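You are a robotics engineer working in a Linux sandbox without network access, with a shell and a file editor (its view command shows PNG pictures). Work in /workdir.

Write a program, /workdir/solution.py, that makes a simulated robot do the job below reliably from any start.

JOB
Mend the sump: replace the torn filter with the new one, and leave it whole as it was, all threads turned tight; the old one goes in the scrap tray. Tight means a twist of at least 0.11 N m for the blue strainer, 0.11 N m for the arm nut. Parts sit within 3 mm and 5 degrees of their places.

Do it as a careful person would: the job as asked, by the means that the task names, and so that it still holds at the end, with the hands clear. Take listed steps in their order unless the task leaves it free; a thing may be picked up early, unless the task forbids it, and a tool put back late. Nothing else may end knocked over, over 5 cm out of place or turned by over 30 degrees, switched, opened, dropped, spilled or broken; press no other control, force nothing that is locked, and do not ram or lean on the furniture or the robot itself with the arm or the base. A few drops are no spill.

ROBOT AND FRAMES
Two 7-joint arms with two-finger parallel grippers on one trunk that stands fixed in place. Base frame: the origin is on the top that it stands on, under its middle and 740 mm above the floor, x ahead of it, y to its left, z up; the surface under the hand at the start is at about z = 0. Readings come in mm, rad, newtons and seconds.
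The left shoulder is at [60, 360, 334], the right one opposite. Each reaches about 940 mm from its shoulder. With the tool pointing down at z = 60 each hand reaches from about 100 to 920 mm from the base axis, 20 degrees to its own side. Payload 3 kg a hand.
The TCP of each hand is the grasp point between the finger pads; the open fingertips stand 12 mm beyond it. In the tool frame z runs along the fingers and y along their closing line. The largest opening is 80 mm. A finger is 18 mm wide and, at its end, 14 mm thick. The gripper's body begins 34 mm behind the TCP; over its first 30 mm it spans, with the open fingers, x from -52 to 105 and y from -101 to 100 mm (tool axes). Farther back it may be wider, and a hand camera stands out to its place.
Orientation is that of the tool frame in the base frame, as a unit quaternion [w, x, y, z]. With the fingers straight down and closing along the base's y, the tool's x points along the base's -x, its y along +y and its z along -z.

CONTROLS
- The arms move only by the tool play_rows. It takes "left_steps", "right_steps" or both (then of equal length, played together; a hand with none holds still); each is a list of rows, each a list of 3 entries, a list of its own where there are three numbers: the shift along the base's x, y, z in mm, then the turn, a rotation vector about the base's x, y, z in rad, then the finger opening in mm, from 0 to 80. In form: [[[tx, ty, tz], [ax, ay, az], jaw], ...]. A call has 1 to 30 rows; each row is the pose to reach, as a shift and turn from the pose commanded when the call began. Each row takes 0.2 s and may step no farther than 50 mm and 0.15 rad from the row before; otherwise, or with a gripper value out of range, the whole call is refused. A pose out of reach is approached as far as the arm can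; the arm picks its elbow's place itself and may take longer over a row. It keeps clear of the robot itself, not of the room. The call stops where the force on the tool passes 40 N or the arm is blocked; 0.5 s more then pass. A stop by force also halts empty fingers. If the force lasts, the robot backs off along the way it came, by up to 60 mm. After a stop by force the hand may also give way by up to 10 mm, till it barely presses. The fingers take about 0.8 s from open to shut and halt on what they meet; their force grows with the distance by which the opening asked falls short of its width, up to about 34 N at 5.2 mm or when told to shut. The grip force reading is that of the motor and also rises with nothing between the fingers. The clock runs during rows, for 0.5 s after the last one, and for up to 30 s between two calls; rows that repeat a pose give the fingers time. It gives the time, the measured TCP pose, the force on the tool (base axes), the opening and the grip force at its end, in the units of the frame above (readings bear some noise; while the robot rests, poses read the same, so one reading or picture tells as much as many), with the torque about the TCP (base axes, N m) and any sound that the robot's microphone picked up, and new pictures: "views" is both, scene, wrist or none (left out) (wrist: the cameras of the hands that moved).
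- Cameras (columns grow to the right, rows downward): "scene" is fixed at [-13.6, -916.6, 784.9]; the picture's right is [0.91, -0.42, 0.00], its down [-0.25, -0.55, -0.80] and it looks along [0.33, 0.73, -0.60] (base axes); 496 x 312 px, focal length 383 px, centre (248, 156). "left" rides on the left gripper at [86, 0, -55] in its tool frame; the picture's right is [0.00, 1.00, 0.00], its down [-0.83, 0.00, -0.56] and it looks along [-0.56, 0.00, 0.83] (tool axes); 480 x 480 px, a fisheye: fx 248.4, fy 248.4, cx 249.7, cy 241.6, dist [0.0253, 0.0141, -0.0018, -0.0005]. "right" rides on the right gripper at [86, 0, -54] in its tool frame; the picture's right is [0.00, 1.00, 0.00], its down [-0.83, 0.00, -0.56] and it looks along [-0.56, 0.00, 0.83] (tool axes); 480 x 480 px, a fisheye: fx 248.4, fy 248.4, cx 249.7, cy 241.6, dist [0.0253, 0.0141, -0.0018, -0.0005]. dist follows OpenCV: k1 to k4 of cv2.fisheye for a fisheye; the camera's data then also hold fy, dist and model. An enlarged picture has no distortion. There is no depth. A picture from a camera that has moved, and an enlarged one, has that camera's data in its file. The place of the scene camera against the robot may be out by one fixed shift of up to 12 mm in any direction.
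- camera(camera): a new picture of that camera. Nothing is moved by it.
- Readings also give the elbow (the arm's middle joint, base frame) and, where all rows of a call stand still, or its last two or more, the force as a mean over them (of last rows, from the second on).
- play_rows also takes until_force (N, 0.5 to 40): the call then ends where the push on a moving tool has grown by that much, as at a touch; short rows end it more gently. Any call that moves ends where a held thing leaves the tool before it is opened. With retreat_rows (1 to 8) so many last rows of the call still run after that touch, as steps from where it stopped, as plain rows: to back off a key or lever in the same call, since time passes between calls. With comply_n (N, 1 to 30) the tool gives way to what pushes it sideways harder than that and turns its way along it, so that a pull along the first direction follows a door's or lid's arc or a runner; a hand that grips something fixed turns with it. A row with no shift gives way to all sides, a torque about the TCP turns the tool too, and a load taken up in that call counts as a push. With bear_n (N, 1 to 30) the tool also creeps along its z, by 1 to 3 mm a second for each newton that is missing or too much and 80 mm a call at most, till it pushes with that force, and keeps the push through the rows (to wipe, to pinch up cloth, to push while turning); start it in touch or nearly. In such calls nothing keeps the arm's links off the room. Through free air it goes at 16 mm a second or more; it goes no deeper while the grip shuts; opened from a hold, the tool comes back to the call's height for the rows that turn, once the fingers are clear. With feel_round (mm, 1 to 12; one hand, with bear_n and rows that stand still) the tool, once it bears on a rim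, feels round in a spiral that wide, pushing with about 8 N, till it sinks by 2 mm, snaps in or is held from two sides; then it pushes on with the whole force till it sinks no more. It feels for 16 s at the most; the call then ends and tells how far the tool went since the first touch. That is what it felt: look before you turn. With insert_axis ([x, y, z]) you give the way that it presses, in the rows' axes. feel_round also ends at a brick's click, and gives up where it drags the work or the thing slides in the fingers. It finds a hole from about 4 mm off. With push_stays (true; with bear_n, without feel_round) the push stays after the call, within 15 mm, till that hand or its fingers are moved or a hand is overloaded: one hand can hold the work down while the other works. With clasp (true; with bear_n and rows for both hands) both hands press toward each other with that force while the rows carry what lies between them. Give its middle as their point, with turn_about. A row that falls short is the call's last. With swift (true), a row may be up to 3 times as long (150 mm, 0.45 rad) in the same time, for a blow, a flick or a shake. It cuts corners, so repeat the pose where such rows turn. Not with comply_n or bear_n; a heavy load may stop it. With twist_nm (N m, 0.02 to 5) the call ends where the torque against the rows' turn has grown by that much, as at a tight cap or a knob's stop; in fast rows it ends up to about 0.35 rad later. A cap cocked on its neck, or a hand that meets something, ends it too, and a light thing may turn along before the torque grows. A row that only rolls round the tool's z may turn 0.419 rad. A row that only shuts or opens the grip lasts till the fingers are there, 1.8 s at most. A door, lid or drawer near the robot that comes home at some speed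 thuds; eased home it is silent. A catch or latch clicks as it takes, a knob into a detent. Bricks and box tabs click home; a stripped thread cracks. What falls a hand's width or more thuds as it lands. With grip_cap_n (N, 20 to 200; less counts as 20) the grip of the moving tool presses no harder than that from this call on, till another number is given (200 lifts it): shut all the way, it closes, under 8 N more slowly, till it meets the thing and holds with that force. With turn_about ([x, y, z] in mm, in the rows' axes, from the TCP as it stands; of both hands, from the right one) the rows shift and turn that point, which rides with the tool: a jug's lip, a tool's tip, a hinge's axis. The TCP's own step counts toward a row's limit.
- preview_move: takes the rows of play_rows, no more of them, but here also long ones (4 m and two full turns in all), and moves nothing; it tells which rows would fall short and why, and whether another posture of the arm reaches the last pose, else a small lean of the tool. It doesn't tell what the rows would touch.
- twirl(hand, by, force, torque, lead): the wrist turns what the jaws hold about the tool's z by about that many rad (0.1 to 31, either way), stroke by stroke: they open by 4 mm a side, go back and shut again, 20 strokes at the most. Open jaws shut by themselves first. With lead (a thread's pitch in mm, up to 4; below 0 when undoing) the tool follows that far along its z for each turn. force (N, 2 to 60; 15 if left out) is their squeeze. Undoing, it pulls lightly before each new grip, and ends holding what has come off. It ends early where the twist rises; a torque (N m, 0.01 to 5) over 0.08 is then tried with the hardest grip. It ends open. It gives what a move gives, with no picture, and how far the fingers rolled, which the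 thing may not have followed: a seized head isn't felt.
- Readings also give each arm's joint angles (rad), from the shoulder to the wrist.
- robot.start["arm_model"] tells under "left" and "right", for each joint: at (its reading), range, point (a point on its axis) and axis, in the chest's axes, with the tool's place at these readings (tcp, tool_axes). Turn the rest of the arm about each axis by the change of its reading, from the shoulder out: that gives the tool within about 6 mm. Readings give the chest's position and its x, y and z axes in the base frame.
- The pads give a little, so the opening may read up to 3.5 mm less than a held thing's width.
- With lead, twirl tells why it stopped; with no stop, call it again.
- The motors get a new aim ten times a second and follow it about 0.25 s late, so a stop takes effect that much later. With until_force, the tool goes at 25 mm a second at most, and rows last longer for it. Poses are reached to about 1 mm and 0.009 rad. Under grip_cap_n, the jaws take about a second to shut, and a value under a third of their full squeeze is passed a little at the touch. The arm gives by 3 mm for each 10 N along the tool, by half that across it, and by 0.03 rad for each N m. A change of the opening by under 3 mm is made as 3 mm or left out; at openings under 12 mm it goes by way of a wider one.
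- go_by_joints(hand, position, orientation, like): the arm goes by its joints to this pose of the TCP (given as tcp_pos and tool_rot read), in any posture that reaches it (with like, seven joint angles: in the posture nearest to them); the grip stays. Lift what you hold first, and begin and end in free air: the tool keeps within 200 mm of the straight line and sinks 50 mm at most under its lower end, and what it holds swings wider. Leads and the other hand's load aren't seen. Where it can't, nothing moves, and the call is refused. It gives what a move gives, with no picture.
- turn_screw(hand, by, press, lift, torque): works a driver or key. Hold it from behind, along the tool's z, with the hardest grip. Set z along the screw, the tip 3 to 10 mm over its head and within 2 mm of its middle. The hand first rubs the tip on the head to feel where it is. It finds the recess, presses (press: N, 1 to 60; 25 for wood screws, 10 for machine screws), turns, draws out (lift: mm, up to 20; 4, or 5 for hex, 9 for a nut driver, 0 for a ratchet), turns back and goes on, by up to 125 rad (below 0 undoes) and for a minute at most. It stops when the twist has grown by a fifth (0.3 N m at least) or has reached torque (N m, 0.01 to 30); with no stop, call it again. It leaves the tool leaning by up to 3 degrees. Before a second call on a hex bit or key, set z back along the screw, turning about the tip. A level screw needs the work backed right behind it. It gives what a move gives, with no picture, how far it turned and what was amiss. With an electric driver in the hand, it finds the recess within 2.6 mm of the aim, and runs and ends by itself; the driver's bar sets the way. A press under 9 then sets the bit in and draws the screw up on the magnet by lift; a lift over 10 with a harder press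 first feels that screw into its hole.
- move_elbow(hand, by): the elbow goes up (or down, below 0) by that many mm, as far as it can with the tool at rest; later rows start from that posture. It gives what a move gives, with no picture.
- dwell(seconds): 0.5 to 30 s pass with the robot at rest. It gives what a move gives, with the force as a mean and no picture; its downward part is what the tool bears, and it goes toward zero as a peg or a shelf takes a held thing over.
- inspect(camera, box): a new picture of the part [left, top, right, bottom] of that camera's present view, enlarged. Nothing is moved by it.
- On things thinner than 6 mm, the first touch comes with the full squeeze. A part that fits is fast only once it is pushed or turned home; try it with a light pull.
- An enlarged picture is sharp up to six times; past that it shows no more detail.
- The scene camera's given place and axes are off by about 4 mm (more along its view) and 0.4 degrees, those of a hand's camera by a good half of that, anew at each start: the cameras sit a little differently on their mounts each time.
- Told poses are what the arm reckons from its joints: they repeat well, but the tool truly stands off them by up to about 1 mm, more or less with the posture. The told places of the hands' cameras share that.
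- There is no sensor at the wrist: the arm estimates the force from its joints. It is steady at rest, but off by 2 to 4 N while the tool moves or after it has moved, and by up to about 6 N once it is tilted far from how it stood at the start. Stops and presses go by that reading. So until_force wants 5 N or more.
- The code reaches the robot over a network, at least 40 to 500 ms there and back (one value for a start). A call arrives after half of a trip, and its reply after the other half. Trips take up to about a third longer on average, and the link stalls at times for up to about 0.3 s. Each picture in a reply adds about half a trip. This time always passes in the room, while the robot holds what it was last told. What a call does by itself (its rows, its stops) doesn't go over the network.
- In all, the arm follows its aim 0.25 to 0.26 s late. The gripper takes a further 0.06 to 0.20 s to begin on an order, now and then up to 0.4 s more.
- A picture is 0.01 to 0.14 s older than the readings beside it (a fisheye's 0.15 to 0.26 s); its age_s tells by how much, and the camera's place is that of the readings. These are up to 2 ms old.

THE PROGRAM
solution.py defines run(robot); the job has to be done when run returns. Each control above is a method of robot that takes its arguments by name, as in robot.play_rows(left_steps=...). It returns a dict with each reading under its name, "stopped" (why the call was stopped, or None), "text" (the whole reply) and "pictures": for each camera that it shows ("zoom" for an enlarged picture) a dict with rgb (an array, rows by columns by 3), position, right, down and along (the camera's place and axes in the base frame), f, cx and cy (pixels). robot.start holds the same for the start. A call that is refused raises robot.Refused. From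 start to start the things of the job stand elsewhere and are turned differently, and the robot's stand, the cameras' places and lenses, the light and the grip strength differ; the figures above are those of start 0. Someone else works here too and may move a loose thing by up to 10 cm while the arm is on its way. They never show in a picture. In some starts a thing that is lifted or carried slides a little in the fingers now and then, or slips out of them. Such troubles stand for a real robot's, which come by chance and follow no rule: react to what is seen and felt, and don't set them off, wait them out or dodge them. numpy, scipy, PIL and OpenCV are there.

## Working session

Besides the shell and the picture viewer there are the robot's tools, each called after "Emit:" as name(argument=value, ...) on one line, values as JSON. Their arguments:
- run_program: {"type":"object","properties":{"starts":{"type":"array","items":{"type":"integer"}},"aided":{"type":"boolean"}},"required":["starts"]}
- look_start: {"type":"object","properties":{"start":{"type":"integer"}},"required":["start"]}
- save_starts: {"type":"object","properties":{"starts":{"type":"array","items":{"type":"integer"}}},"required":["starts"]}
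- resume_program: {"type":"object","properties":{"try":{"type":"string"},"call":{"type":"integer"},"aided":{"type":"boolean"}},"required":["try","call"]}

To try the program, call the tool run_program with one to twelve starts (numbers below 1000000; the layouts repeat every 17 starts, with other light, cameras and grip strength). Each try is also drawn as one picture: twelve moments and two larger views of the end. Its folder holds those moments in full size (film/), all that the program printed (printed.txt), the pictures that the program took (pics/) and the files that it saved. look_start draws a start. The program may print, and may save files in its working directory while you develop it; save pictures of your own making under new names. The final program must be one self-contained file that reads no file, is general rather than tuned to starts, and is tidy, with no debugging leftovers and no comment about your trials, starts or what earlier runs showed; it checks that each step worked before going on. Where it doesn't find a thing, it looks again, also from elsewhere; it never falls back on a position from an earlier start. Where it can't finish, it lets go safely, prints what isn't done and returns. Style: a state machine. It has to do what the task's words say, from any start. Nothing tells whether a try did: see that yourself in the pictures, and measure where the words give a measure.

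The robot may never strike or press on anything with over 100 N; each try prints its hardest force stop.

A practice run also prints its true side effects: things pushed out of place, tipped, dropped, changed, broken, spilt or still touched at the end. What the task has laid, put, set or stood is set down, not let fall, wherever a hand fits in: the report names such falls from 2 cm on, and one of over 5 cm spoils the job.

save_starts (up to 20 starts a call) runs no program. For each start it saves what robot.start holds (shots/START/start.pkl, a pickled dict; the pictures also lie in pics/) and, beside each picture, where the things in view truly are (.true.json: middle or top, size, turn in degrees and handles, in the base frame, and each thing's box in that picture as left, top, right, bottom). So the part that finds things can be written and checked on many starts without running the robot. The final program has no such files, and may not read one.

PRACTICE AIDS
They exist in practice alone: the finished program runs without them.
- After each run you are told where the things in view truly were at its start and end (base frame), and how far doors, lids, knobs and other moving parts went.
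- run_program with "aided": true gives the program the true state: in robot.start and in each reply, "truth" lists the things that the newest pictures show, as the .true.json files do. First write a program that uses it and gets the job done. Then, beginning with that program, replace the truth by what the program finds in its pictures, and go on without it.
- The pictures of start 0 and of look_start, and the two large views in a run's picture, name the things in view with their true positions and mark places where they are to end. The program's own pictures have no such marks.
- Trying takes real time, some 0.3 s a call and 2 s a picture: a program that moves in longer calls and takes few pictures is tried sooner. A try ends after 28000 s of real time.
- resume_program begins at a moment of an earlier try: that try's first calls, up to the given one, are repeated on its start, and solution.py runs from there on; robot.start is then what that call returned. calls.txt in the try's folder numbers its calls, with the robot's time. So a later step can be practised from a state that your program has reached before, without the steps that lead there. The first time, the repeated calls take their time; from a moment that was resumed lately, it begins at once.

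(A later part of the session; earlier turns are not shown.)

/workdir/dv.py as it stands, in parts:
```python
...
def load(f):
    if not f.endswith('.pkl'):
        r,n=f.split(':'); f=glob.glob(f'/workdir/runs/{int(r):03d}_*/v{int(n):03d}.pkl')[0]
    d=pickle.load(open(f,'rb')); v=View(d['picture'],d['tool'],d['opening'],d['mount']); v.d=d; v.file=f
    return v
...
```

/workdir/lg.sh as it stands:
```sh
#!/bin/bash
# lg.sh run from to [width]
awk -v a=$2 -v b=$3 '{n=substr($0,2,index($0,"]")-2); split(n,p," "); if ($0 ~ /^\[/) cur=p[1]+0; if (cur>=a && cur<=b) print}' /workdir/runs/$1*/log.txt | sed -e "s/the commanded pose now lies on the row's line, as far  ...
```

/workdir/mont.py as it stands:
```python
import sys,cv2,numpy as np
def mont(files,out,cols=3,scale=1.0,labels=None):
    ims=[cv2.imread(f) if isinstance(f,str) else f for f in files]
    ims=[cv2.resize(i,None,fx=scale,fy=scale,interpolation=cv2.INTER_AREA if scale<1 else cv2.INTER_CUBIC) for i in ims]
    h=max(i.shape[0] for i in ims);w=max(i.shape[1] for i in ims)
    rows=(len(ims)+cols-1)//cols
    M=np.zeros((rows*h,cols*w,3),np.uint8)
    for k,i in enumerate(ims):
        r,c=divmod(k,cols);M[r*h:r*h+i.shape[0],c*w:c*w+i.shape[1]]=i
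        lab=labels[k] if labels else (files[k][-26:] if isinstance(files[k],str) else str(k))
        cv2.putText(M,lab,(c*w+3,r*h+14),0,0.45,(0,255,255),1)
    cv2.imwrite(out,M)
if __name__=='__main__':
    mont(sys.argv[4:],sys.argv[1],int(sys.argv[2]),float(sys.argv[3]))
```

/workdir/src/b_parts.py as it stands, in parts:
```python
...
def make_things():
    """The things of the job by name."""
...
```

```bash
cd /workdir && cat src/f_hands.py
```

```text
# ---------------------------------------------------------------------------------------------
# Skills: finding, taking, screwing and putting
# ---------------------------------------------------------------------------------------------

EASY = 0.45                 # the cost of a stance above which a thing is handed over
STOP_TWIST = 0.35           # N m; the wrist's own friction may pass for this much
MORE_TWIST = 0.15           # N m; what has to come on top of it at a true stop


class Worker:
    def __init__(self, robot):
        self.robot = robot
        self.things = make_things()
        self.sump, self.tray = self.things["sump"], self.things["scrap tray"]
        self.left, self.right = self.arms = [Arm(robot, "left", 30), Arm(robot, "right", -115)]
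        self.bench = Bench(self.things, self.arms)
        self.kept_free = []

    # -- getting about

    def travel(self, arm, target, then=None):
        """Take the tool to target or to just above it, from where it must be able to go on to then."""
        if target is not arm.rest:
            for other in self.arms:
                if other is not arm:
                    self.retire(other)
        for way in self.bench.routes(arm, target)[:4]:
            if arm.in_reach(way + ([] if then is None else arm.path(way[-1], then))):
                return arm.follow(way)
        self.bench.barred.append((arm, target if then is None else then))
        raise Trouble(f"there is no clear way for the {arm.side} hand")

    def retire(self, arm):
        if gap(arm.aim, arm.rest) > 30:
            self.travel(arm, arm.rest)
            arm.raise_elbow()

    def viewpoint(self, arm, point, roll, z):
        """A tool pose over the point, or as near to it as is easy for the arm."""
        bearing, distance = arm.bearing(point)
        point = arm.at_bearing(bearing, np.clip(distance, 350, 660), z)
        return tool_pose(point, arm.easy_yaw(point) + roll)

    def lookouts(self, arm):
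        """High poses from which the hand's camera overlooks the table."""
        places = ((0, 360, 0), (-50, 430, -90), (-25, 520, -180), (35, 420, 35), (-65, 520, -65))
        return [tool_pose(arm.at_bearing(arm.mirror * bearing, distance, 380), arm.mirror * yaw)
                for bearing, distance, yaw in places]

    # -- finding

    def sump_with_parts(self, *without):
        parts = [thing for thing in self.bench.in_sump() if thing not in (self.sump, *without)]
        return joined([(self.sump.shape, np.eye(4))] + [(part.shape, part.in_sump()) for part in parts])

    def note_sump(self, where):
        self.sump.pose = where
        for thing in self.things.values():
            if thing.seated:
                thing.pose = where @ thing.in_sump()

    def study(self, view, wanted):
        """Note the bare table in the view, and those of the wanted things that it shows."""
        self.bench.note_table(view)
        for thing in wanted:
            if thing.pose is not None:
                continue
            others = self.bench.placed()
            if thing is self.sump:
                whole = Thing("whole sump", self.sump_with_parts(), "any")
                where = search(view, whole, others, view.eye, 600, [np.eye(4)])
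                if where is not None:
                    self.note_sump(where)
            else:
                thing.pose = search(view, thing, others, view.eye, 600, [np.eye(4)])

    def look_round(self, wanted):
        """Look from one place after another till the wanted things are found."""
        for arm in self.arms[::-1]:
            for lookout in self.lookouts(arm):
                if all(thing.pose is not None for thing in wanted):
                    return
                self.travel(arm, lookout)
                self.study(arm.look(), wanted)
        for thing in wanted:
            if thing.pose is None:
                raise Trouble(f"the {thing.name} is nowhere to be seen")

    def fit_sump(self, views, start, mount=None):
        spray_arm = self.things["spray arm"]
        fixed = [thing for thing in self.bench.in_sump() if thing is not spray_arm]
        return fit_edges(views, self.sump_with_parts(spray_arm), start, self.bench.placed(*fixed),
                         mount=mount)

    def calibrate(self, arm, wanted):
        """Look at the sump from all round, to learn its pose and how the camera sits."""
        views = []
        for roll in (90, 30, -30, -90):
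            self.travel(arm, self.viewpoint(arm, self.sump.pose[:3, 3], roll * arm.mirror, 230))
            views.append(arm.look())
        where, share, mount = self.fit_sump(views, self.sump.pose, arm.mount)
        if share < 0.4:
            raise Trouble("the sump doesn't look as it should")
        arm.sump, arm.mount = where, mount
        self.note_sump(where)
        for view in views:
            self.study(view, wanted)

    def sight(self, arm, thing):
        """Find a loose thing anew from where the hand is; it may have been moved."""
        view, others = arm.look(), self.bench.placed(thing)
        self.bench.note_table(view)
        where, share, _ = fit_edges([view], thing.shape, thing.pose, others)
        if share < 0.5 or outline_score(view, thing, where, view.hidden_by(others)) < 0.6:
            where = search(view, thing, others, thing.pose[:3, 3], 160, [np.eye(4)])
        thing.pose = where
        if where is None:
            self.look_round([thing])

    # -- taking

    def stances(self, thing, where, in_sump):
        """For each arm and each way of holding the thing, the best stance at where."""
        heights = self.bench.heights(thing, *(self.bench.in_sump() if in_sump else ()))
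        return [self.bench.stance(arm, thing, grip, where, heights, in_sump)
                for arm in self.arms for grip in thing.grips()]

    def plan(self, thing, goal, in_sump):
        """The stance in which to take the thing, and the one for its goal if it must change hands."""
        takes = self.stances(thing, thing.pose, thing.seated)
        gives = takes if goal is None else self.stances(thing, goal, in_sump)
        take, give = min(zip(takes, gives), key=lambda pair: pair[0].cost + pair[1].cost)
        best_take, best_give = (min(options, key=lambda s: s.cost) for options in (takes, gives))
        if math.isinf(best_take.cost + best_give.cost):
            raise Trouble(f"no hand can get at the {thing.name} or its place")
        if take.cost + give.cost > best_take.cost + best_give.cost + EASY:
            return best_take, best_give
        return take, None

    def approach(self, thing, goal, in_sump):
        """Bring an open hand over the thing. Returns the plan for it."""
        for _ in range(4):
            if thing.pose is None:
                self.look_round([thing])
            take, give = self.plan(thing, goal, in_sump)
            arm, planned = take.arm, thing.pose
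            arm.jaw = min(thing.width + 20, 80)
            if thing.seated:
                take.tool = arm.sump @ inverse(self.sump.pose) @ take.tool
                self.travel(arm, lifted(take.tool, 45), take.tool)
                return take, give
            for height in (110, 40):
                self.travel(arm, lifted(take.tool, height), take.tool)
                self.sight(arm, thing)
                if gap(thing.pose, planned) > 15 or gap(arm.aim, take.tool) > 15:
                    break
            else:
                take.tool = self.moved_with(thing, planned) @ take.tool
                return take, give
        raise Trouble(f"the {thing.name} doesn't stay where it was seen")

    def moved_with(self, thing, before):
        """The motion that took the thing from before to its pose; a round thing's spin is left out."""
        if thing.round:
            return pose(thing.pose[:3, 3] - before[:3, 3])
        return thing.pose @ inverse(before)

    def grasp(self, thing, take):
        """Come down round the thing and shut the fingers on it."""
        arm, z = take.arm, take.tool[2, 3]
        above = min(apply(thing.pose, thing.shape.corners)[:, 2].max() + 18 - z, arm.aim[2, 3] - z)
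        arm.settle(lifted(take.tool, above))
        if arm.feel(z) and arm.tool[2, 3] > z + 2.5:
            raise Trouble(f"the fingers met something on their way down to the {thing.name}")
        if not arm.shut(thing.width):
            raise Trouble(f"the fingers didn't get hold of the {thing.name}")
        arm.held, arm.grip = thing, take.grip

    def lift_out(self, arm):
        """Draw the held thing straight up, clear of what it stood in."""
        thing = arm.held
        rise = self.sump.height + 8 - thing.pose[2, 3] if thing.seated else 12
        thing.pose, thing.seated = None, False
        if arm.feel(arm.aim[2, 3] + max(min(rise, thing.entry + 40), 12), force=20, step=5):
            raise Trouble(f"the {thing.name} doesn't come free")

    def fetch(self, thing, goal=None, in_sump=False):
        """Get the thing into a hand that can take it to goal; returns that arm."""
        for _ in range(3):
            take, give = self.approach(thing, goal, in_sump)
            arm = take.arm
            self.grasp(thing, take)
            if thing.seated and thing.pitch:
                self.unscrew(arm)
            self.lift_out(arm)
            if give is None:
                return arm
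            self.set_down(arm, self.bench.spot(thing, [take, give], arm.aim[:3, 3]))
        raise Trouble(f"the {thing.name} can't be handed over")

    # -- threads

    def stroke_yaws(self, arm, thing):
        """The tool's yaws between which it can turn the thing in the sump."""
        if thing.grip_yaws:
            return [yaw_of(arm.sump) + yaw for yaw in thing.grip_yaws]
        easy = arm.easy_yaw(apply(arm.sump, thing.seat[:3, 3]))
        return easy - 90, easy + 90

    def stroke_to(self, arm, end):
        """The turn in degrees from the tool's yaw to the first (0) or last (1) yaw of a stroke."""
        yaws = self.stroke_yaws(arm, arm.held)
        return yaws[end] - np.mean(yaws) - wrapped(yaw_of(arm.aim) - np.mean(yaws))

    def new_grip(self, arm, end):
        """Let go of a threaded part, turn to one end of the stroke and take it again."""
        thing, turn = arm.held, self.stroke_to(arm, end)
        thing.seated = True
        self.note_sump(self.sump.pose)
        arm.open(thing.width + 12)
        arm.twist(turn)
        arm.move(tool_pose(apply(arm.sump @ thing.in_sump(), thing.hold), yaw_of(arm.aim)))
        if not arm.shut(thing.width):
            raise Trouble(f"the fingers didn't get hold of the {thing.name} again")
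        arm.held, arm.grip = thing, thing.grips()[0]

    def on_thread(self, arm):
        """Whether the held part withstands a light pull; if not, it ends a little lifted."""
        start = arm.aim
        if not arm.feel(start[2, 3] + 8, force=9, step=2):
            return False
        arm.move(start)
        return True

    def unscrew(self, arm):
        """Turn the held part back stroke by stroke, till it comes free."""
        thing = arm.held
        for _ in range(8 + 3 * round(thing.thread / thing.pitch)):
            stroke = self.stroke_to(arm, 1)
            arm.twist(stroke)
            thing.undone = min(thing.undone + thing.pitch * stroke / 360, thing.thread)
            if not self.on_thread(arm):
                return
            self.new_grip(arm, 0)
        raise Trouble(f"the {thing.name} doesn't come off its thread")

    def screw_in(self, arm):
        """Turn the held part down its thread till it stops, or the full grip slips on it."""
        thing, left = arm.held, arm.held.undone
        for _ in range(10 + 3 * round(thing.thread / thing.pitch)):
            stroke = self.stroke_to(arm, 0)
            stopped = arm.twist(stroke, twist_nm=STOP_TWIST)
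            left += thing.pitch * (stroke - self.stroke_to(arm, 0)) / 360
            thing.undone = max(left, 0.0)
            if not thing.seated and not self.on_thread(arm):
                raise Trouble(f"the {thing.name} didn't take its thread")
            room = self.stroke_to(arm, 0) < -15
            if stopped and left < thing.pitch and room and arm.twist(-15, twist_nm=MORE_TWIST):
                break
            if left < -1.5 * thing.pitch:
                break
            self.new_grip(arm, 1)
        else:
            raise Trouble(f"the {thing.name} jams on its thread")
        thing.undone = 0.0

    # -- putting

    def check_grip(self, arm):
        """See how the held thing sits in the fingers; it may have slid."""
        view, thing = arm.look(), arm.held
        start = arm.tool @ arm.grip
        where, share, _ = fit_edges([view], thing.shape, start, (), IN_THE_GRIP, arm.tool,
                                    reaches=(14, 10, 8, 6, 4, 3, 2.5))
        if np.linalg.norm(turn_of(where @ inverse(start))) < 0.045:
            middle = pose(apply(where, thing.middle) - apply(start, thing.middle))
            where, share, _ = fit_edges([view], thing.shape, middle @ start, (), SHIFT_IN_THE_GRIP,
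                                        arm.tool, reaches=(3, 2.5))
        if share > 0.45:
            arm.grip = inverse(arm.tool) @ where
        return view

    def let_go(self, arm):
        """Open the fingers and draw them up clear of the thing."""
        thing = arm.held
        thing.pose = arm.tool @ arm.grip
        arm.open(min(thing.width + 14, 80))
        if arm.feel(arm.aim[2, 3] + 30, force=10, step=5):
            raise Trouble(f"the fingers caught on the {thing.name}")

    def set_down(self, arm, where):
        """Stand the held thing on the table or in the tray."""
        thing = arm.held
        tool = self.bench.stance(arm, thing, arm.grip, where, self.bench.heights()).tool
        if tool is None:
            raise Trouble(f"the {arm.side} hand can't get the {thing.name} to its place")
        self.travel(arm, tool, tool)
        self.check_grip(arm)
        z = tool[2, 3]
        if not arm.feel(z - 8) or arm.tool[2, 3] > z + 6:
            raise Trouble(f"the {thing.name} didn't come to stand")
        self.let_go(arm)
        thing.pose = flat(*thing.pose[:2, 3], where[2, 3], yaw_of(thing.pose))

    def insert(self, arm):
        """Lower the held part into its seat, or on to the start of its thread."""
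        thing = arm.held
        yaw = 0
        if thing.pitch:
            yaw = self.stroke_yaws(arm, thing)[1] - yaw_of(arm.sump)
        elif thing.round:
            yaw = thing.grip_yaws[0]
        place = lifted(arm.sump @ thing.seat @ flat(0, 0, 0, yaw), thing.thread)
        self.travel(arm, place @ inverse(arm.grip))
        self.check_grip(arm)
        tool = place @ inverse(arm.grip)
        z, entry = tool[2, 3], thing.entry - thing.thread
        arm.move(lifted(tool, arm.aim[2, 3] - z))
        if not arm.feel(z + entry + 4):
            arm.settle(lifted(tool, entry + 4))
            arm.feel(z - 6)
        if arm.tool[2, 3] > z + 2.5:
            arm.play([arm.aim] * 5, bear_n=8, feel_round=4)
            arm.feel(z - 6)
        if abs(arm.tool[2, 3] - z) > 2.5:
            raise Trouble(f"the {thing.name} doesn't go into its seat")
        thing.undone = thing.thread
```

```bash
cd /workdir && cat src/g_job.py src/z_dev.py dv.py
```

```text
# ---------------------------------------------------------------------------------------------
# The job
# ---------------------------------------------------------------------------------------------

class State(Enum):
    SURVEY = "find the sump, the new filter and the tray"
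    NUT_OFF = "take the arm nut off"
    ARM_OFF = "take the spray arm off"
    STRAINER_OUT = "take the strainer out"
    SCREEN_OUT = "take the screen out"
    SCRAP = "put the torn filter in the scrap tray"
    FILTER_IN = "put the new filter in"
    SCREEN_IN = "put the screen back"
    STRAINER_IN = "screw the strainer in tight"
    ARM_ON = "put the spray arm back"
    NUT_ON = "screw the arm nut on tight"
    CHECK = "check the work"
    DONE = "done"


class Job(Worker):
    def survey(self):
        wanted = [self.sump, self.tray, self.things["filter"]]
        for arm in self.arms[::-1]:
            self.study(View(self.robot.start["pictures"][arm.side], arm.tool, arm.opening, arm.mount),
                       wanted)
        self.look_round([self.sump])
        for arm in self.arms[::-1]:
            self.travel(arm, self.lookouts(arm)[0 if arm is self.right else 1])
            self.study(arm.look(), wanted)
            self.calibrate(arm, wanted)
        self.look_round(wanted)
        thing = self.things["filter"]
        both = [Stance(arm, thing.grips()[0]) for arm in self.arms]
        self.kept_free = [self.bench.spot(thing, both, self.sump.pose[:3, 3])[:3, 3]]

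    def remove(self, name):
        thing = self.things[name]
        arm = self.fetch(thing)
        self.set_down(arm, self.bench.spot(thing, [Stance(arm, arm.grip)], arm.aim[:3, 3],
                                           self.kept_free))

    def scrap(self):
        thing = self.things["torn filter"]
        arm = self.fetch(thing, lifted(self.tray.pose, 4))
        self.set_down(arm, lifted(self.tray.pose, 4))

    def fit(self, name):
        thing = self.things[name]
        arm = self.fetch(thing, self.sump.pose @ thing.seat, in_sump=True)
        self.insert(arm)
        if thing.pitch:
            self.screw_in(arm)
        self.let_go(arm)
        thing.seated = True
        self.note_sump(self.sump.pose)
        self.travel(arm, arm.aim)
        arm.look()

    def check(self):
        for arm in self.arms:
            self.retire(arm)

    def step(self, state):
        """Do the work of this state; returns the next one."""
        work = {State.SURVEY: self.survey,
                State.NUT_OFF: lambda: self.remove("arm nut"),
                State.ARM_OFF: lambda: self.remove("spray arm"),
                State.STRAINER_OUT: lambda: self.remove("blue strainer"),
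                State.SCREEN_OUT: lambda: self.remove("steel screen"),
                State.SCRAP: self.scrap,
                State.FILTER_IN: lambda: self.fit("filter"),
                State.SCREEN_IN: lambda: self.fit("steel screen"),
                State.STRAINER_IN: lambda: self.fit("blue strainer"),
                State.ARM_ON: lambda: self.fit("spray arm"),
                State.NUT_ON: lambda: self.fit("arm nut"),
                State.CHECK: self.check}
        work[state]()
        states = list(State)
        return states[states.index(state) + 1]


def work_through(job, state):
    while state is not State.DONE:
        state = job.step(state)


def run(robot):
    work_through(Job(robot), State.SURVEY)


# ======================= dev layer (not part of the final program) =======================
import pickle, os, traceback, time, sys
DEV = dict(n=0, clock=0.0, job=None, state=None, truth=None, log=None)
def dlog(*a):
    DEV['log'].write(f"[{DEV['n']:3d} {DEV['clock']:6.1f}] " + ' '.join(str(x) for x in a) + '\n'); DEV['log'].flush()
def dpose(T):
    if T is None: return 'None'
    return '(%.1f %.1f %.1f y%.1f l%.1f)' % (*T[:3, 3], yaw_of(T), min(lean_of(T), 180 - lean_of(T)))
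class Proxy:
    def __init__(s, r): s.r = r; s.start = r.start; s.Refused = r.Refused
    def __getattr__(s, name):
        f = getattr(s.r, name)
        def call(**kw):
            DEV['n'] += 1
            try: rep = f(**kw)
            except Exception as e:
                dlog(name, 'REFUSED', e); raise
            DEV['clock'] = rep.get('clock', DEV['clock'])
            if 'truth' in rep and rep.get('pictures'): DEV['truth'] = rep['truth']
            h = 'left' if 'left_steps' in kw or kw.get('hand') == 'left' else 'right'
            extra = [x[:230] for x in rep['text'].split('\n') if not x.startswith(('left_', 'right_', 'clock', 'chest', 'stops so', 'head pan')) and 'joints allow' not in x]
            if h + '_tcp_pos' in rep and name != 'camera':
                q = rep[h + '_tool_rot']; T = pose(rep[h + '_tcp_pos'], Rotation.from_quat([*q[1:], q[0]]).as_rotvec())
                opts = {k: v for k, v in kw.items() if not k.endswith('_steps')}
                dlog('   ', sys._getframe(2).f_code.co_name, h[0], len(kw.get(h + '_steps', [])), opts or '', dpose(T), 'F', rep.get(h + '_mean force', rep[h + '_force']), 'Tz', rep[h + '_wrist_torque'][2], 'o', rep[h + '_opening'], 'J', [round(x, 1) for x in rep[h + '_joint angles']], extra or '')
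            elif name != 'camera' and 'every row is in reach' not in rep['text']: dlog('   ', name, extra)
            return rep
        return call
def dtruth():
    t = DEV['truth']
    return {x['name']: x for x in (t['things'] if isinstance(t, dict) else t or []) if 'centre' in x}
_look = Arm.look
def look(self):
    v = _look(self); job = DEV['job']; who = sys._getframe(1).f_code.co_name
    pickle.dump(dict(picture=v.picture, tool=v.tool, opening=v.opening, mount=self.mount, side=self.side, truth=dtruth(), state=DEV['state'], who=who,
                     poses={k: t.pose for k, t in job.things.items()}, seated=[k for k, t in job.things.items() if t.seated], held=self.held and self.held.name, grip=self.grip, sump=self.sump),
                open(f"v{DEV['n']:03d}.pkl", 'wb'))
    tr = dtruth(); held = self.held and self.held.name
    dlog('  look', who, *([held, 'believed', dpose(self.tool @ self.grip), 'true', tr[held]['centre'], tr[held]['yaw'], tr[held].get('tilt'), tr[held].get('foot_top_z')] if held in tr else []))
    return v
Arm.look = look
def traced(cls, name):
    f = getattr(cls, name)
    def show(x):
        if isinstance(x, Thing): return x.name + ':' + dpose(x.pose)
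        if isinstance(x, Arm): return x.side
        if isinstance(x, Stance): return f'<{x.arm.side} {dpose(x.tool)} {x.cost:.2f}>'
        if isinstance(x, np.ndarray): return dpose(x) if x.shape == (4, 4) else str(np.round(x, 1))
        if isinstance(x, (list, tuple)): return '[' + ', '.join(show(y) for y in x) + ']'
        if isinstance(x, float): return '%.2f' % x
        return '.' if isinstance(x, (View, Shape)) else str(x)
    def g(self, *a, **k):
        t0 = time.process_time(); r = f(self, *a, **k)
        tr = dtruth(); names = [x.name for x in a if isinstance(x, Thing) and x.name in tr] if name.startswith(('sight', 'find')) else []
        dlog(' ', name, show(a), '->', show(r), '%.1fs' % (time.process_time() - t0), *[('true', tr[n]['centre'], tr[n]['yaw'], tr[n].get('tilt')) for n in names])
        return r
    setattr(cls, name, g)
for _c, _names in ((Worker, 'plan sight study fit_sump fetch set_down insert check_grip unscrew screw_in'), (Bench, 'spot')):
    for _n in _names.split():
        if hasattr(_c, _n): traced(_c, _n)
def dsave(job, state):
    d = dict(state=state.name, n=DEV['n'], things={k: (t.pose, t.seated, t.seat, t.undone) for k, t in job.things.items()}, bare=job.bench.bare,
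             job={k: v for k, v in job.__dict__.items() if k in ('kept_free',)},
             arms=[{k: (v.name if isinstance(v, Thing) else v) for k, v in a.__dict__.items() if k != 'robot'} for a in job.arms])
    pickle.dump(d, open(f"state{DEV['n']:03d}.pkl", 'wb'))
_step = Job.step
def step(self, state):
    DEV['state'] = state.name; dsave(self, state); dlog('STATE', state.name); print(f"{state.name}@{DEV['n']}", end=' ')
    return _step(self, state)
Job.step = step
def run(robot):
    DEV['log'] = open('log.txt', 'w')
    robot = Proxy(robot)
    if RESUME and 'arm_model' not in robot.start:
        robot.start = dict(robot.start, arm_model=pickle.load(open('/workdir/shots/0/start.pkl', 'rb'))['arm_model'])
    job = DEV['job'] = Job(robot); state = State.SURVEY
    if RESUME:
        d = pickle.load(open(RESUME, 'rb')); state = State[d['state']]; DEV['n'] = d['n']; job.bench.bare = d['bare']; job.__dict__.update(d['job'])
        for k, x in d['things'].items(): job.things[k].pose, job.things[k].seated, job.things[k].seat, job.things[k].undone = x
        for a, x in zip(job.arms, d['arms']):
            a.__dict__.update(x); a.held = job.things.get(a.held)
    try:
        if HOOK: exec(open(HOOK).read(), dict(globals(), job=job, state=state, robot=robot))
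        else: work_through(job, state)
    except Exception:
        dlog(traceback.format_exc()); print(DEV['n'], traceback.format_exc().strip().split('\n')[-1][:200])
        for a in job.arms: a.look()
import pickle,glob,json,sys,time
for f in ['a_geom','b_parts','c_vision']: exec(open(f'/workdir/src/{f}.py').read())
from mont import mont
def toolpose(l,h):
    q=l[h+'_tool_rot'];T=np.eye(4);T[:3,:3]=Rotation.from_quat([*q[1:],q[0]]).as_matrix();T[:3,3]=l[h+'_tcp_pos'];return T
def oldview(f,h):
    d=pickle.load(open(f,'rb'));return View(d,toolpose(d['last'],h),d['last'][h+'_opening'],np.eye(4))
def startview(s,h):
    d=pickle.load(open(f'shots/{s}/start.pkl','rb'));return View(d['pictures'][h],toolpose(d,h),80,np.eye(4))
def colvis(v):
    C=dict(green=(0,160,0),red=(0,0,255),blue=(255,0,0),brown=(0,140,255),grey=(200,200,200))
    o=sum(v.colours[k][...,None]*np.array(c) for k,c in C.items())
    return (o*(0.4+0.6*v.usable[...,None])).astype(np.uint8)
def overlay(v,items,others=(),k=2,crop=None):
    im=cv2.resize(v.picture['rgb'][:,:,::-1],None,fx=k,fy=k,interpolation=cv2.INTER_CUBIC)
    im=np.clip(im*(150/np.percentile(im,80)),0,255).astype(np.uint8)
    allp=[]
    for sh,w in items:
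        p,px,n=shown_edges(v,sh,w,[o for o in list(items)+list(others) if o[0] is not sh])
        allp+=list(px)
        for u in (px+.5)*k-.5: cv2.circle(im,tuple(np.round(u*8).astype(int)),6,(0,255,255),-1,cv2.LINE_AA,3)
    if crop and len(allp):
        c=(np.mean([np.min(allp,0),np.max(allp,0)],0)*k).astype(int);x,y=np.clip(c-crop//2,0,480*k-crop);im=im[y:y+crop,x:x+crop]
    return im
def load(f):
    if not f.endswith('.pkl'):
        r,n=f.split(':'); f=glob.glob(f'/workdir/runs/{int(r):03d}_*/v{int(n):03d}.pkl')[0]
    d=pickle.load(open(f,'rb')); v=View(d['picture'],d['tool'],d['opening'],d['mount']); v.d=d; v.file=f
    return v
def truepose(v,name,things):
    t=v.d['truth'].get(name)
    if t is None: return None
    th=things[name]
    return flat(t['centre'][0],t['centre'][1],t['foot_top_z'][0],t['yaw']+(0 if name=='scrap tray' else 90))
def zoom(v,items,others=(),k=5,size=620,centre=None,mark=True):
    allp=[]
    for sh,w in items:
        p,px,n=shown_edges(v,sh,w,[o for o in list(items)+list(others) if o[0] is not sh]); allp+=list(px)
    c=np.mean([np.min(allp,0),np.max(allp,0)],0) if centre is None else np.array(centre,float)
    M=np.array([[k,0,size/2-k*c[0]],[0,k,size/2-k*c[1]]],float)
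    im=cv2.warpAffine(v.picture['rgb'][:,:,::-1],M,(size,size),flags=cv2.INTER_CUBIC)
    im=(np.clip(im/max(np.percentile(im,97),1),0,1)**0.75*255).astype(np.uint8)
    if mark:
        for u in np.array(allp)@M[:,:2].T+M[:,2]: cv2.circle(im,tuple(np.round(u*8).astype(int)),8,(0,255,255),-1,cv2.LINE_AA,3)
    return im
```

```bash
cd /workdir && ./lg.sh 018_start2 150 200 260 | sed 's/ J \[[^]]*\]//'; cat runs/018_start2/printed.txt | tail -20; ls runs/018_start2
```

```text
[150 251.7] follow r 30 (-87.9 -702.4 449.4 y-115.0 l0.1) F [0.5,-0.2,-1.1] Tz -0.08 o 53.9 
[151 253.1] follow r 3 (-117.7 -740.9 450.0 y-115.0 l0.1) F [-0.1,-0.7,0.2] Tz -0.04 o 53.9 
[153 259.7] follow l 29 (370.0 -60.3 136.6 y-135.5 l0.3) F [0.4,0.8,-0.2] Tz 0.02 o 53.0 
[154 261.2] follow l 4 (370.0 -60.5 113.8 y-135.5 l0.3) F [-0.6,1.2,0.3] Tz 0.01 o 53.0 
[155 263.2] feel l 7 {uf: 7.0} (369.9 -61.0 92.3 y-135.5 l0.3) F [0.0,0.1,-0.4] Tz 0.03 o 53.0 
[156 264.7] shut l 2 (369.4 -60.4 91.7 y-135.5 l0.4) F [-1.67,1.12,-0.02] Tz -0.04 o 32.3 
[157 266.3] twist l 5 (370.4 -60.3 92.7 y-45.4 l0.4) F [-1.6,1.3,4.2] Tz 0.09 o 32.3 
[158 267.8] feel l 5 {uf: 9} (370.4 -60.3 92.7 y-45.4 l0.4) F [-0.4,-0.4,0.7] Tz 0.06 o 32.3 ["row 4: FORCE; "]
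[159 268.8] follow l 2 (370.4 -60.3 92.7 y-45.4 l0.4) F [-1.2,0.8,3.7] Tz 0.03 o 32.3 
[160 269.9] open l 1 (370.7 -60.6 91.2 y-45.5 l0.4) F [-0.9,0.07,1.69] Tz 0.15 o 45.3 
[161 271.6] twist l 5 (370.1 -61.2 91.9 y-135.8 l0.3) F [0.7,-0.4,0.0] Tz -0.02 o 45.3 
[162 272.6] follow l 2 (370.2 -60.9 92.8 y-135.4 l0.3) F [-0.5,0.4,0.2] Tz 0.07 o 45.3 
[163 273.9] shut l 2 (369.8 -60.3 92.7 y-135.4 l0.4) F [-2.38,0.47,0.38] Tz 0.05 o 32.3 
[164 275.5] twist l 5 (370.2 -60.0 93.6 y-45.0 l0.3) F [-1.2,0.5,2.8] Tz 0.05 o 32.3 
[165 277.0] feel l 5 {uf: 9} (370.2 -60.0 93.6 y-45.4 l0.3) F [0.2,-0.7,-0.3] Tz 0.07 o 32.3 ["row 4: FORCE; "]
[166 278.1] follow l 2 (370.2 -60.0 93.6 y-45.4 l0.3) F [0.2,-0.4,-0.1] Tz 0.05 o 32.3 
[167 279.1] open l 1 (370.3 -60.0 92.5 y-45.4 l0.3) F [0.23,0.35,0.42] Tz 0.09 o 45.3 
[168 280.7] twist l 5 (370.5 -60.9 93.3 y-135.8 l0.5) F [-1.5,0.4,0.3] Tz -0.14 o 45.3 
[169 281.8] follow l 2 (370.4 -60.9 93.4 y-135.3 l0.5) F [-1.8,0.0,-0.3] Tz -0.18 o 45.3 
[170 283.5] shut l 2 (369.5 -60.3 94.4 y-135.4 l0.4) F [-3.62,1.69,0.01] Tz -0.17 o 32.3 
[171 285.2] twist l 5 (370.3 -60.1 95.2 y-45.6 l0.4) F [-1.5,0.2,2.3] Tz -0.12 o 32.3 
[172 286.7] feel l 5 {uf: 9} (370.3 -60.1 95.2 y-45.6 l0.4) F [-0.7,-0.8,-0.5] Tz -0.14 o 32.3 ["row 4: FORCE; "]
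[173 287.8] follow l 2 (370.3 -60.1 95.2 y-45.6 l0.4) F [-1.3,0.3,2.4] Tz -0.16 o 32.3 
[174 288.8] open l 1 (370.2 -60.2 94.2 y-45.6 l0.4) F [-0.38,0.9,1.59] Tz -0.12 o 45.3 
[175 290.4] twist l 5 (370.4 -61.2 94.1 y-135.9 l0.3) F [-0.5,1.1,-0.6] Tz -0.09 o 45.3 
[176 291.5] follow l 2 (370.2 -61.0 95.3 y-135.5 l0.2) F [-0.2,2.5,0.9] Tz -0.07 o 45.3 
[177 292.9] shut l 2 (369.9 -60.1 95.0 y-135.6 l0.6) F [-2.31,3.51,0.74] Tz 0.03 o 32.3 
[178 294.6] twist l 5 (369.9 -60.4 95.2 y-45.4 l0.3) F [-0.1,0.8,-0.6] Tz -0.1 o 32.3 
[179 296.2] feel l 5 {uf: 9} (369.9 -60.5 102.9 y-45.5 l0.3) F [0.1,0.8,0.5] Tz -0.08 o 32.3 
[179 296.2] unscrew [left] -> None 0.1s
[180 299.7] feel l 14 {uf: 20} (370.0 -60.4 168.6 y-45.5 l0.3) F [0.4,1.1,-0.2] Tz -0.13 o 32.3 
[180 299.7] fetch [blue strainer:None] -> left 0.3s
[180 299.7] spot [blue strainer:None,[<left None inf>],[370.3 -60.5 168. ],[[200. -20. 0.]]] -> (360.0 120.0 0.0 y-0.0 l0.0) 0.0s
[182 302.0] follow l 7 (360.4 119.7 118.2 y-83.5 l0.4) F [-1.0,0.3,-0.2] Tz 0.07 o 32.3 
[183 302.0] look check_grip blue strainer believed (360.1 119.6 73.2 y-83.5 l0.4) true [360.0,120.0,98.0] -129.0 0 [73.0,123.0]
[183 302.0] check_grip [left] -> . 0.0s
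[184 303.9] feel l 22 {uf: 7.0} (360.0 119.4 96.7 y-83.4 l0.4) F [0.1,1.4,0.7] Tz 0.01 o 0.0 ['row 7: the held thing left the tool; the commanded pose is now the measured one']
[184 303.9] Traceback (most recent call last):
 File "solution.py",line 1423,in run
 else: work_through(job,state)
 ~~~~~~~~~~~~^^^^^^^^^^^^
 File "solution.py",line 1330,in work_through
 state = job.step(state)
 File "solution.py",line 1408,in step
 return _step(self,state)
 File "solution.py",line 1323,in step
 work[state]()
 ~~~~~~~~~~~^^
 File "solution.py",line 1314,in <lambda>
 State.STRAINER_OUT: lambda: self.remove("blue strainer"),
 ~~~~~~~~~~~^^^^^^^^^^^^^^^^^
 File "solution.py",line 1285,in remove
 self.set_down(arm,self.bench.spot(thing,[Stance(arm,arm.grip)],arm.aim[:3,3],
 ~~~~~~~~~~~~~^^^^^^^^^^^^^^^^^^^^^^^^^^^^^^^^^^^^^^^^^^^^^^^^^^^^^^^^^^^^^^^^^^^^^
 self.kept_free))
 ^^^^^^^^^^^^^^^^
 File "solution.py",line 1392,in g
 t0 = time.process_time(); r = f(self,*a,**k)
 ~^^^^^^^^^^^^^^^
 File "solution.py",line 1217,in set_down
 if not arm.feel(z - 8) or arm.tool[2,3] > z + 6:
 ~~~~~~~~^^^^^^^
 File "solution.py",line 706,in feel
 stopped = self.play(self.path(start,lifted(start,height - start[2,3]),step),
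 until_force=force)
 File "solution.py",line 653,in play
 raise Dropped(f"the {self.held.name} left the {self.side} hand")
<run_path>.Dropped: the blue strainer left the left hand

[185 303.9] look run blue strainer believed (359.8 118.0 50.8 y-83.4 l0.4) true [199.0,126.0,27.0] -129.0 6 [-1.0,55.0]
[186 303.9] look run
SURVEY@0 NUT_OFF@36 ARM_OFF@136 STRAINER_OUT@148 184 <run_path>.Dropped: the blue strainer left the left hand
calls.txt
film
film.png
log.txt
pics
printed.txt
solution.py
state000.pkl
state036.pkl
state136.pkl
state148.pkl
v005.pkl
v008.pkl
v011.pkl
v014.pkl
v017.pkl
v024.pkl
v027.pkl
v030.pkl
v033.pkl
v036.pkl
v133.pkl
v145.pkl
v183.pkl
v185.pkl
v186.pkl
```

```bash
cd /workdir && ./lg.sh 018_start4 315 345 260 | sed 's/ J \[[^]]*\]//'; echo; ./lg.sh 018_start11 345 375 260 | sed 's/ J \[[^]]*\]//'
```

```text
[315 521.6] open l 1 (318.1 -11.3 92.1 y-135.1 l0.5) F [-1.02,0.5,0.24] Tz 0.05 o 45.5 
[316 523.2] twist l 5 (322.2 -10.6 93.2 y-44.6 l0.4) F [-0.1,0.4,-1.1] Tz -0.11 o 45.5 
[317 524.1] follow l 2 (322.3 -10.7 92.4 y-44.8 l0.4) F [-0.5,0.0,-0.6] Tz 0.06 o 45.5 
[318 525.3] shut l 2 (321.3 -11.8 92.2 y-44.9 l0.4) F [-2.11,-2.77,-0.61] Tz -0.12 o 32.6 
[319 526.2] twist l 11 {'twist_nm': 0.35} (321.0 -12.0 92.3 y-52.0 l0.6) F [-1.8,-0.6,-1.3] Tz -0.11 o 32.6 ['row 3: the torque grew by the amount asked; the commanded pose is now the measured one']
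[320 527.1] twist l 2 {'twist_nm': 0.15} (321.1 -12.2 92.3 y-52.8 l0.6) F [-1.8,0.0,0.8] Tz -0.45 o 32.6 ['row 2: the torque grew by the amount asked; the commanded pose is now the measured one']
[320 527.1] screw_in [left] -> None 0.0s
[321 528.0] open l 1 (321.1 -12.2 92.3 y-52.2 l0.6) F [-1.41,-0.06,-0.9] Tz -0.01 o 47.4 
[322 530.0] feel l 7 {uf: 10} (321.0 -11.6 122.2 y-52.2 l0.6) F [-0.9,0.2,-1.0] Tz -0.27 o 47.4 
[324 531.0] follow l 2 (320.8 -11.4 124.0 y-52.2 l0.6) F [-0.9,-0.5,-1.9] Tz -0.31 o 47.4 
[325 531.0] look fit
[325 531.0] STATE ARM_ON
[325 531.0] plan [spray arm:(297.3 240.1 0.0 y-45.1 l0.0),(318.5 -95.2 112.0 y0.2 l0.0),True] -> [<right (297.3 240.1 15.0 y44.9 l0.0) 0.03>,None] 0.0s
[327 535.6] follow l 19 (426.2 568.7 450.1 y30.9 l0.6) F [-0.4,0.1,-0.2] Tz -0.09 o 47.4 
[329 543.1] follow r 30 (569.3 -239.3 348.9 y3.2 l0.3) F [0.2,0.4,-0.3] Tz 0.04 o 59.6 
[330 549.0] follow r 23 (297.5 241.1 125.0 y45.3 l0.3) F [-0.9,-1.1,-1.1] Tz 0.19 o 59.6 
[331 549.0] look sight
[331 549.0] sight [right,spray arm:(297.9 240.2 0.0 y-45.3 l0.0)] -> None 0.0s ('true',[300.0,239.0,11.0],-135.0,0)
[333 550.1] follow r 2 (297.1 241.3 86.2 y45.3 l0.3) F [-0.4,0.0,-0.1] Tz 0.25 o 59.6 
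[334 550.1] look sight
[334 550.1] sight [right,spray arm:(297.5 240.0 0.0 y-45.3 l0.0)] -> None 0.0s ('true',[300.0,239.0,11.0],-135.0,0)
[335 551.8] follow r 5 (297.3 241.1 39.5 y45.3 l0.3) F [0.3,-0.2,-0.2] Tz 0.37 o 59.6 
[336 552.8] follow r 2 (297.3 240.3 39.5 y44.8 l0.4) F [0.5,-0.2,-0.7] Tz 0.35 o 59.6 
[337 554.5] feel r 8 {uf: 7.0} (297.2 241.0 29.1 y44.9 l0.4) F [1.3,0.2,0.4] Tz 0.29 o 59.6 ["row 6: FORCE; "]
[337 554.5] Traceback (most recent call last):
 File "solution.py",line 1423,in run
 else: work_through(job,state)
 ~~~~~~~~~~~~^^^^^^^^^^^^
 File "solution.py",line 1330,in work_through
 state = job.step(state)
 File "solution.py",line 1408,in step
 return _step(self,state)
 File "solution.py",line 1323,in step
 work[state]()
 ~~~~~~~~~~~^^
 File "solution.py",line 1320,in <lambda>
 State.ARM_ON: lambda: self.fit("spray arm"),
 ~~~~~~~~^^^^^^^^^^^^^
 File "solution.py",line 1295,in fit
 arm = self.fetch(thing,self.sump.pose @ thing.seat,in_sump=True)
 File "solution.py",line 1392,in g
 t0 = time.process_time(); r = f(self,*a,**k)
 ~^^^^^^^^^^^^^^^
 File "solution.py",line 1109,in fetch
 self.grasp(thing,take)
 ~~~~~~~~~~^^^^^^^^^^^^^
 File "solution.py",line 1091,in grasp
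 raise Trouble(f"the fingers met something on their way down to the {thing.name}")
<run_path>.Trouble: the fingers met something on their way down to the spray arm

[338 554.5] look run
[339 554.5] look run

[345 589.9] feel r 10 {uf: 7.0} (319.8 -96.0 127.9 y90.2 l0.3) F [0.1,-0.6,1.3] Tz 0.03 o 39.9 ["row 10: FORCE; "]
[345 589.9] insert [right] -> None 0.1s
[346 591.0] open r 1 (319.7 -96.0 127.8 y90.2 l0.3) F [-0.02,-0.67,0.59] Tz 0.01 o 53.9 
[347 593.0] feel r 7 {uf: 10} (320.2 -95.8 158.1 y90.2 l0.4) F [-0.3,-0.4,-0.7] Tz -0.13 o 53.9 
[349 594.3] follow r 2 (320.0 -96.1 161.2 y90.2 l0.3) F [-0.9,-0.3,-1.3] Tz -0.1 o 53.9 
[350 594.3] look fit
[350 594.3] STATE NUT_ON
[350 594.3] plan [arm nut:(500.9 -178.9 0.0 y67.6 l0.0),(320.0 -95.4 135.0 y-0.3 l0.0),True] -> [<right (500.9 -178.9 14.5 y67.3 l0.0) 0.00>,None] 0.0s
[352 597.7] follow r 11 (500.9 -179.0 124.4 y67.4 l0.3) F [0.7,0.1,-0.2] Tz -0.09 o 50.9 
[353 597.7] look sight
[353 597.7] sight [right,arm nut:(500.8 -180.3 0.0 y57.3 l0.0)] -> None 0.0s ('true',[501.0,-180.0,11.0],-112.0,0)
[355 599.2] follow r 2 (501.0 -179.4 85.8 y67.4 l0.3) F [-0.6,0.5,1.2] Tz -0.06 o 50.9 
[356 599.2] look sight
[356 599.2] sight [right,arm nut:(500.4 -180.8 -0.0 y76.2 l0.0)] -> None 0.0s ('true',[501.0,-180.0,11.0],-112.0,0)
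[357 601.1] follow r 5 (500.8 -180.7 39.0 y67.4 l0.3) F [0.7,0.0,0.0] Tz -0.14 o 50.9 
[358 603.4] feel r 8 {uf: 7.0} (500.6 -180.9 14.2 y67.4 l0.3) F [0.1,-0.4,1.1] Tz -0.13 o 50.9 
[359 604.9] shut r 2 (500.7 -180.8 14.2 y67.4 l0.3) F [0.18,-0.35,1.14] Tz -0.12 o 31.4 
[360 606.3] feel r 4 {uf: 20} (500.6 -181.0 26.0 y67.4 l0.3) F [1.7,-0.7,-0.2] Tz -0.11 o 31.4 
[360 606.3] fetch [arm nut:None,(320.0 -95.4 135.0 y-0.3 l0.0)] -> right 0.2s
[362 611.7] follow r 22 (320.2 -95.1 177.2 y-179.5 l0.4) F [1.5,-1.1,-0.1] Tz -0.06 o 31.4 
[363 611.7] look check_grip arm nut believed (320.2 -95.0 162.7 y-179.5 l0.4) true [320.0,-96.0,173.0] 1.0 0 [163.0,184.0]
[363 611.7] check_grip [right] -> . 0.0s
[364 613.0] follow r 2 (322.4 -95.0 177.3 y-179.7 l0.4) F [0.0,-1.2,0.3] Tz -0.09 o 31.4 
[365 614.5] feel r 4 {uf: 7.0} (322.2 -94.7 168.3 y-179.7 l0.4) F [-1.6,0.5,2.0] Tz -0.04 o 31.4 
[366 616.0] feel r 4 {uf: 7.0} (322.6 -94.6 162.5 y-179.7 l0.4) F [0.3,-0.7,1.1] Tz 0.01 o 29.8 ["row 4: FORCE; "]
[366 616.0] insert [right] -> None 0.1s
[367 621.4] twist r 20 {'twist_nm': 0.35} (317.3 -95.0 162.6 y0.3 l0.3) F [-16.1,-2.2,4.3] Tz -0.09 o 29.8 
[368 623.1] feel r 5 {uf: 9} (322.6 -94.7 170.7 y0.5 l0.5) F [-0.6,0.0,-0.5] Tz -0.11 o 29.8 
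[368 623.1] Traceback (most recent call last):
 File "solution.py",line 1423,in run
 else: work_through(job,state)
 ~~~~~~~~~~~~^^^^^^^^^^^^
 File "solution.py",line 1330,in work_through
 state = job.step(state)
 File "solution.py",line 1408,in step
 return _step(self,state)
 File "solution.py",line 1323,in step
 work[state]()
 ~~~~~~~~~~~^^
 File "solution.py",line 1321,in <lambda>
 State.NUT_ON: lambda: self.fit("arm nut"),
 ~~~~~~~~^^^^^^^^^^^
 File "solution.py",line 1298,in fit
 self.screw_in(arm)
 ~~~~~~~~~~~~~^^^^^
 File "solution.py",line 1392,in g
 t0 = time.process_time(); r = f(self,*a,**k)
 ~^^^^^^^^^^^^^^^
 File "solution.py",line 1173,in screw_in
 raise Trouble(f"the {thing.name} didn't take its thread")
<run_path>.Trouble: the arm nut didn't take its thread

[369 623.1] look run
[370 623.1] look run arm nut believed (325.0 -93.3 154.6 y0.5 l0.5) true [326.0,-95.0,167.0] -158.0 7 [154.0,180.0]
```

View /workdir/runs/018_start2/film.png

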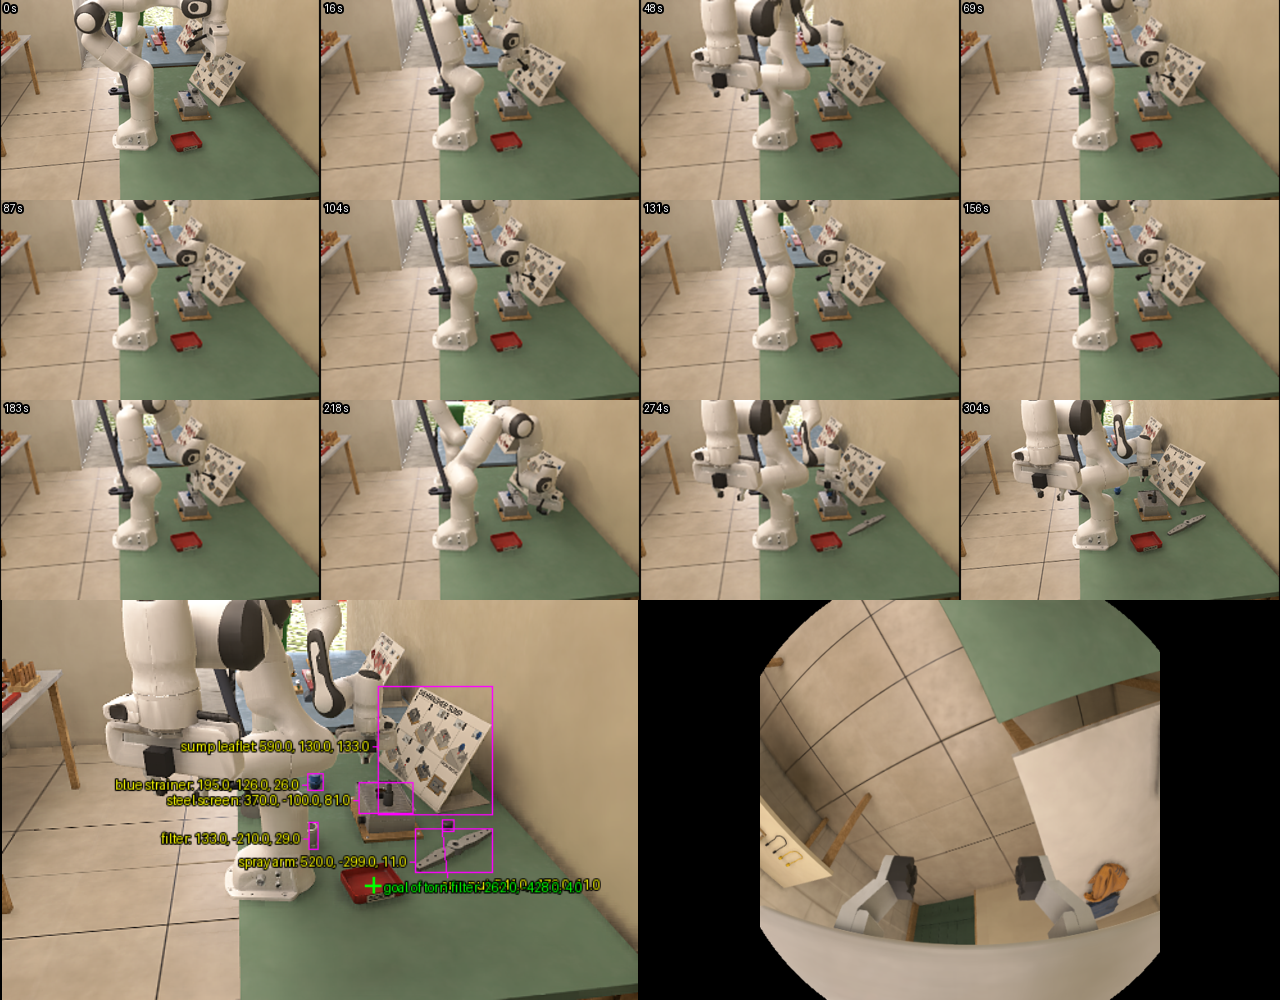

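```bash
cd /workdir && cat > t1.py <<'E'
from dv import *
T=make_things()
ims=[]
for f in ['runs/018_start11/v363.pkl','runs/018_start11/v370.pkl','runs/018_start4/v334.pkl','runs/018_start4/v339.pkl','runs/018_start2/v183.pkl','runs/018_start2/v185.pkl']:
    v=load(f); print(f,v.d['side'],v.d['held'],{k:(x['centre'],x['yaw'],x.get('tilt')) for k,x in v.d['truth'].items() if k in('arm nut','spray arm','blue strainer')})
    ims.append(cv2.resize(v.picture['rgb'][:,:,::-1],(600,600)))
cv2.imwrite('/tmp/m.png',np.vstack([np.hstack(ims[:3]),np.hstack(ims[3:])]))
E
python3 t1.py
```

```text
runs/018_start11/v363.pkl right arm nut {'spray arm': ([320.0, -95.0, 123.0], -90.0, 0), 'blue strainer': ([320.0, -10.0, 72.0], -95.0, 0), 'arm nut': ([320.0, -96.0, 173.0], 1.0, 0)}
runs/018_start11/v370.pkl right arm nut {'spray arm': ([320.0, -95.0, 123.0], -90.0, 0), 'blue strainer': ([320.0, -10.0, 72.0], -95.0, 0), 'arm nut': ([326.0, -95.0, 167.0], -158.0, 7)}
runs/018_start4/v334.pkl right None {'spray arm': ([300.0, 239.0, 11.0], -135.0, 0), 'blue strainer': ([320.0, -10.0, 72.0], -96.0, 0), 'arm nut': ([360.0, 160.0, 11.0], -58.0, 0)}
runs/018_start4/v339.pkl right None {'spray arm': ([302.0, 327.0, 11.0], -134.0, 0), 'blue strainer': ([320.0, -10.0, 72.0], -96.0, 0), 'arm nut': ([360.0, 160.0, 11.0], -58.0, 0)}
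runs/018_start2/v183.pkl left blue strainer {'spray arm': ([520.0, -299.0, 11.0], -150.0, 0), 'blue strainer': ([360.0, 120.0, 98.0], -129.0, 0), 'arm nut': ([541.0, -179.0, 11.0], -112.0, 0)}
runs/018_start2/v185.pkl left blue strainer {'spray arm': ([520.0, -299.0, 11.0], -150.0, 0), 'blue strainer': ([199.0, 126.0, 27.0], -129.0, 6), 'arm nut': ([541.0, -179.0, 11.0], -112.0, 0)}
```

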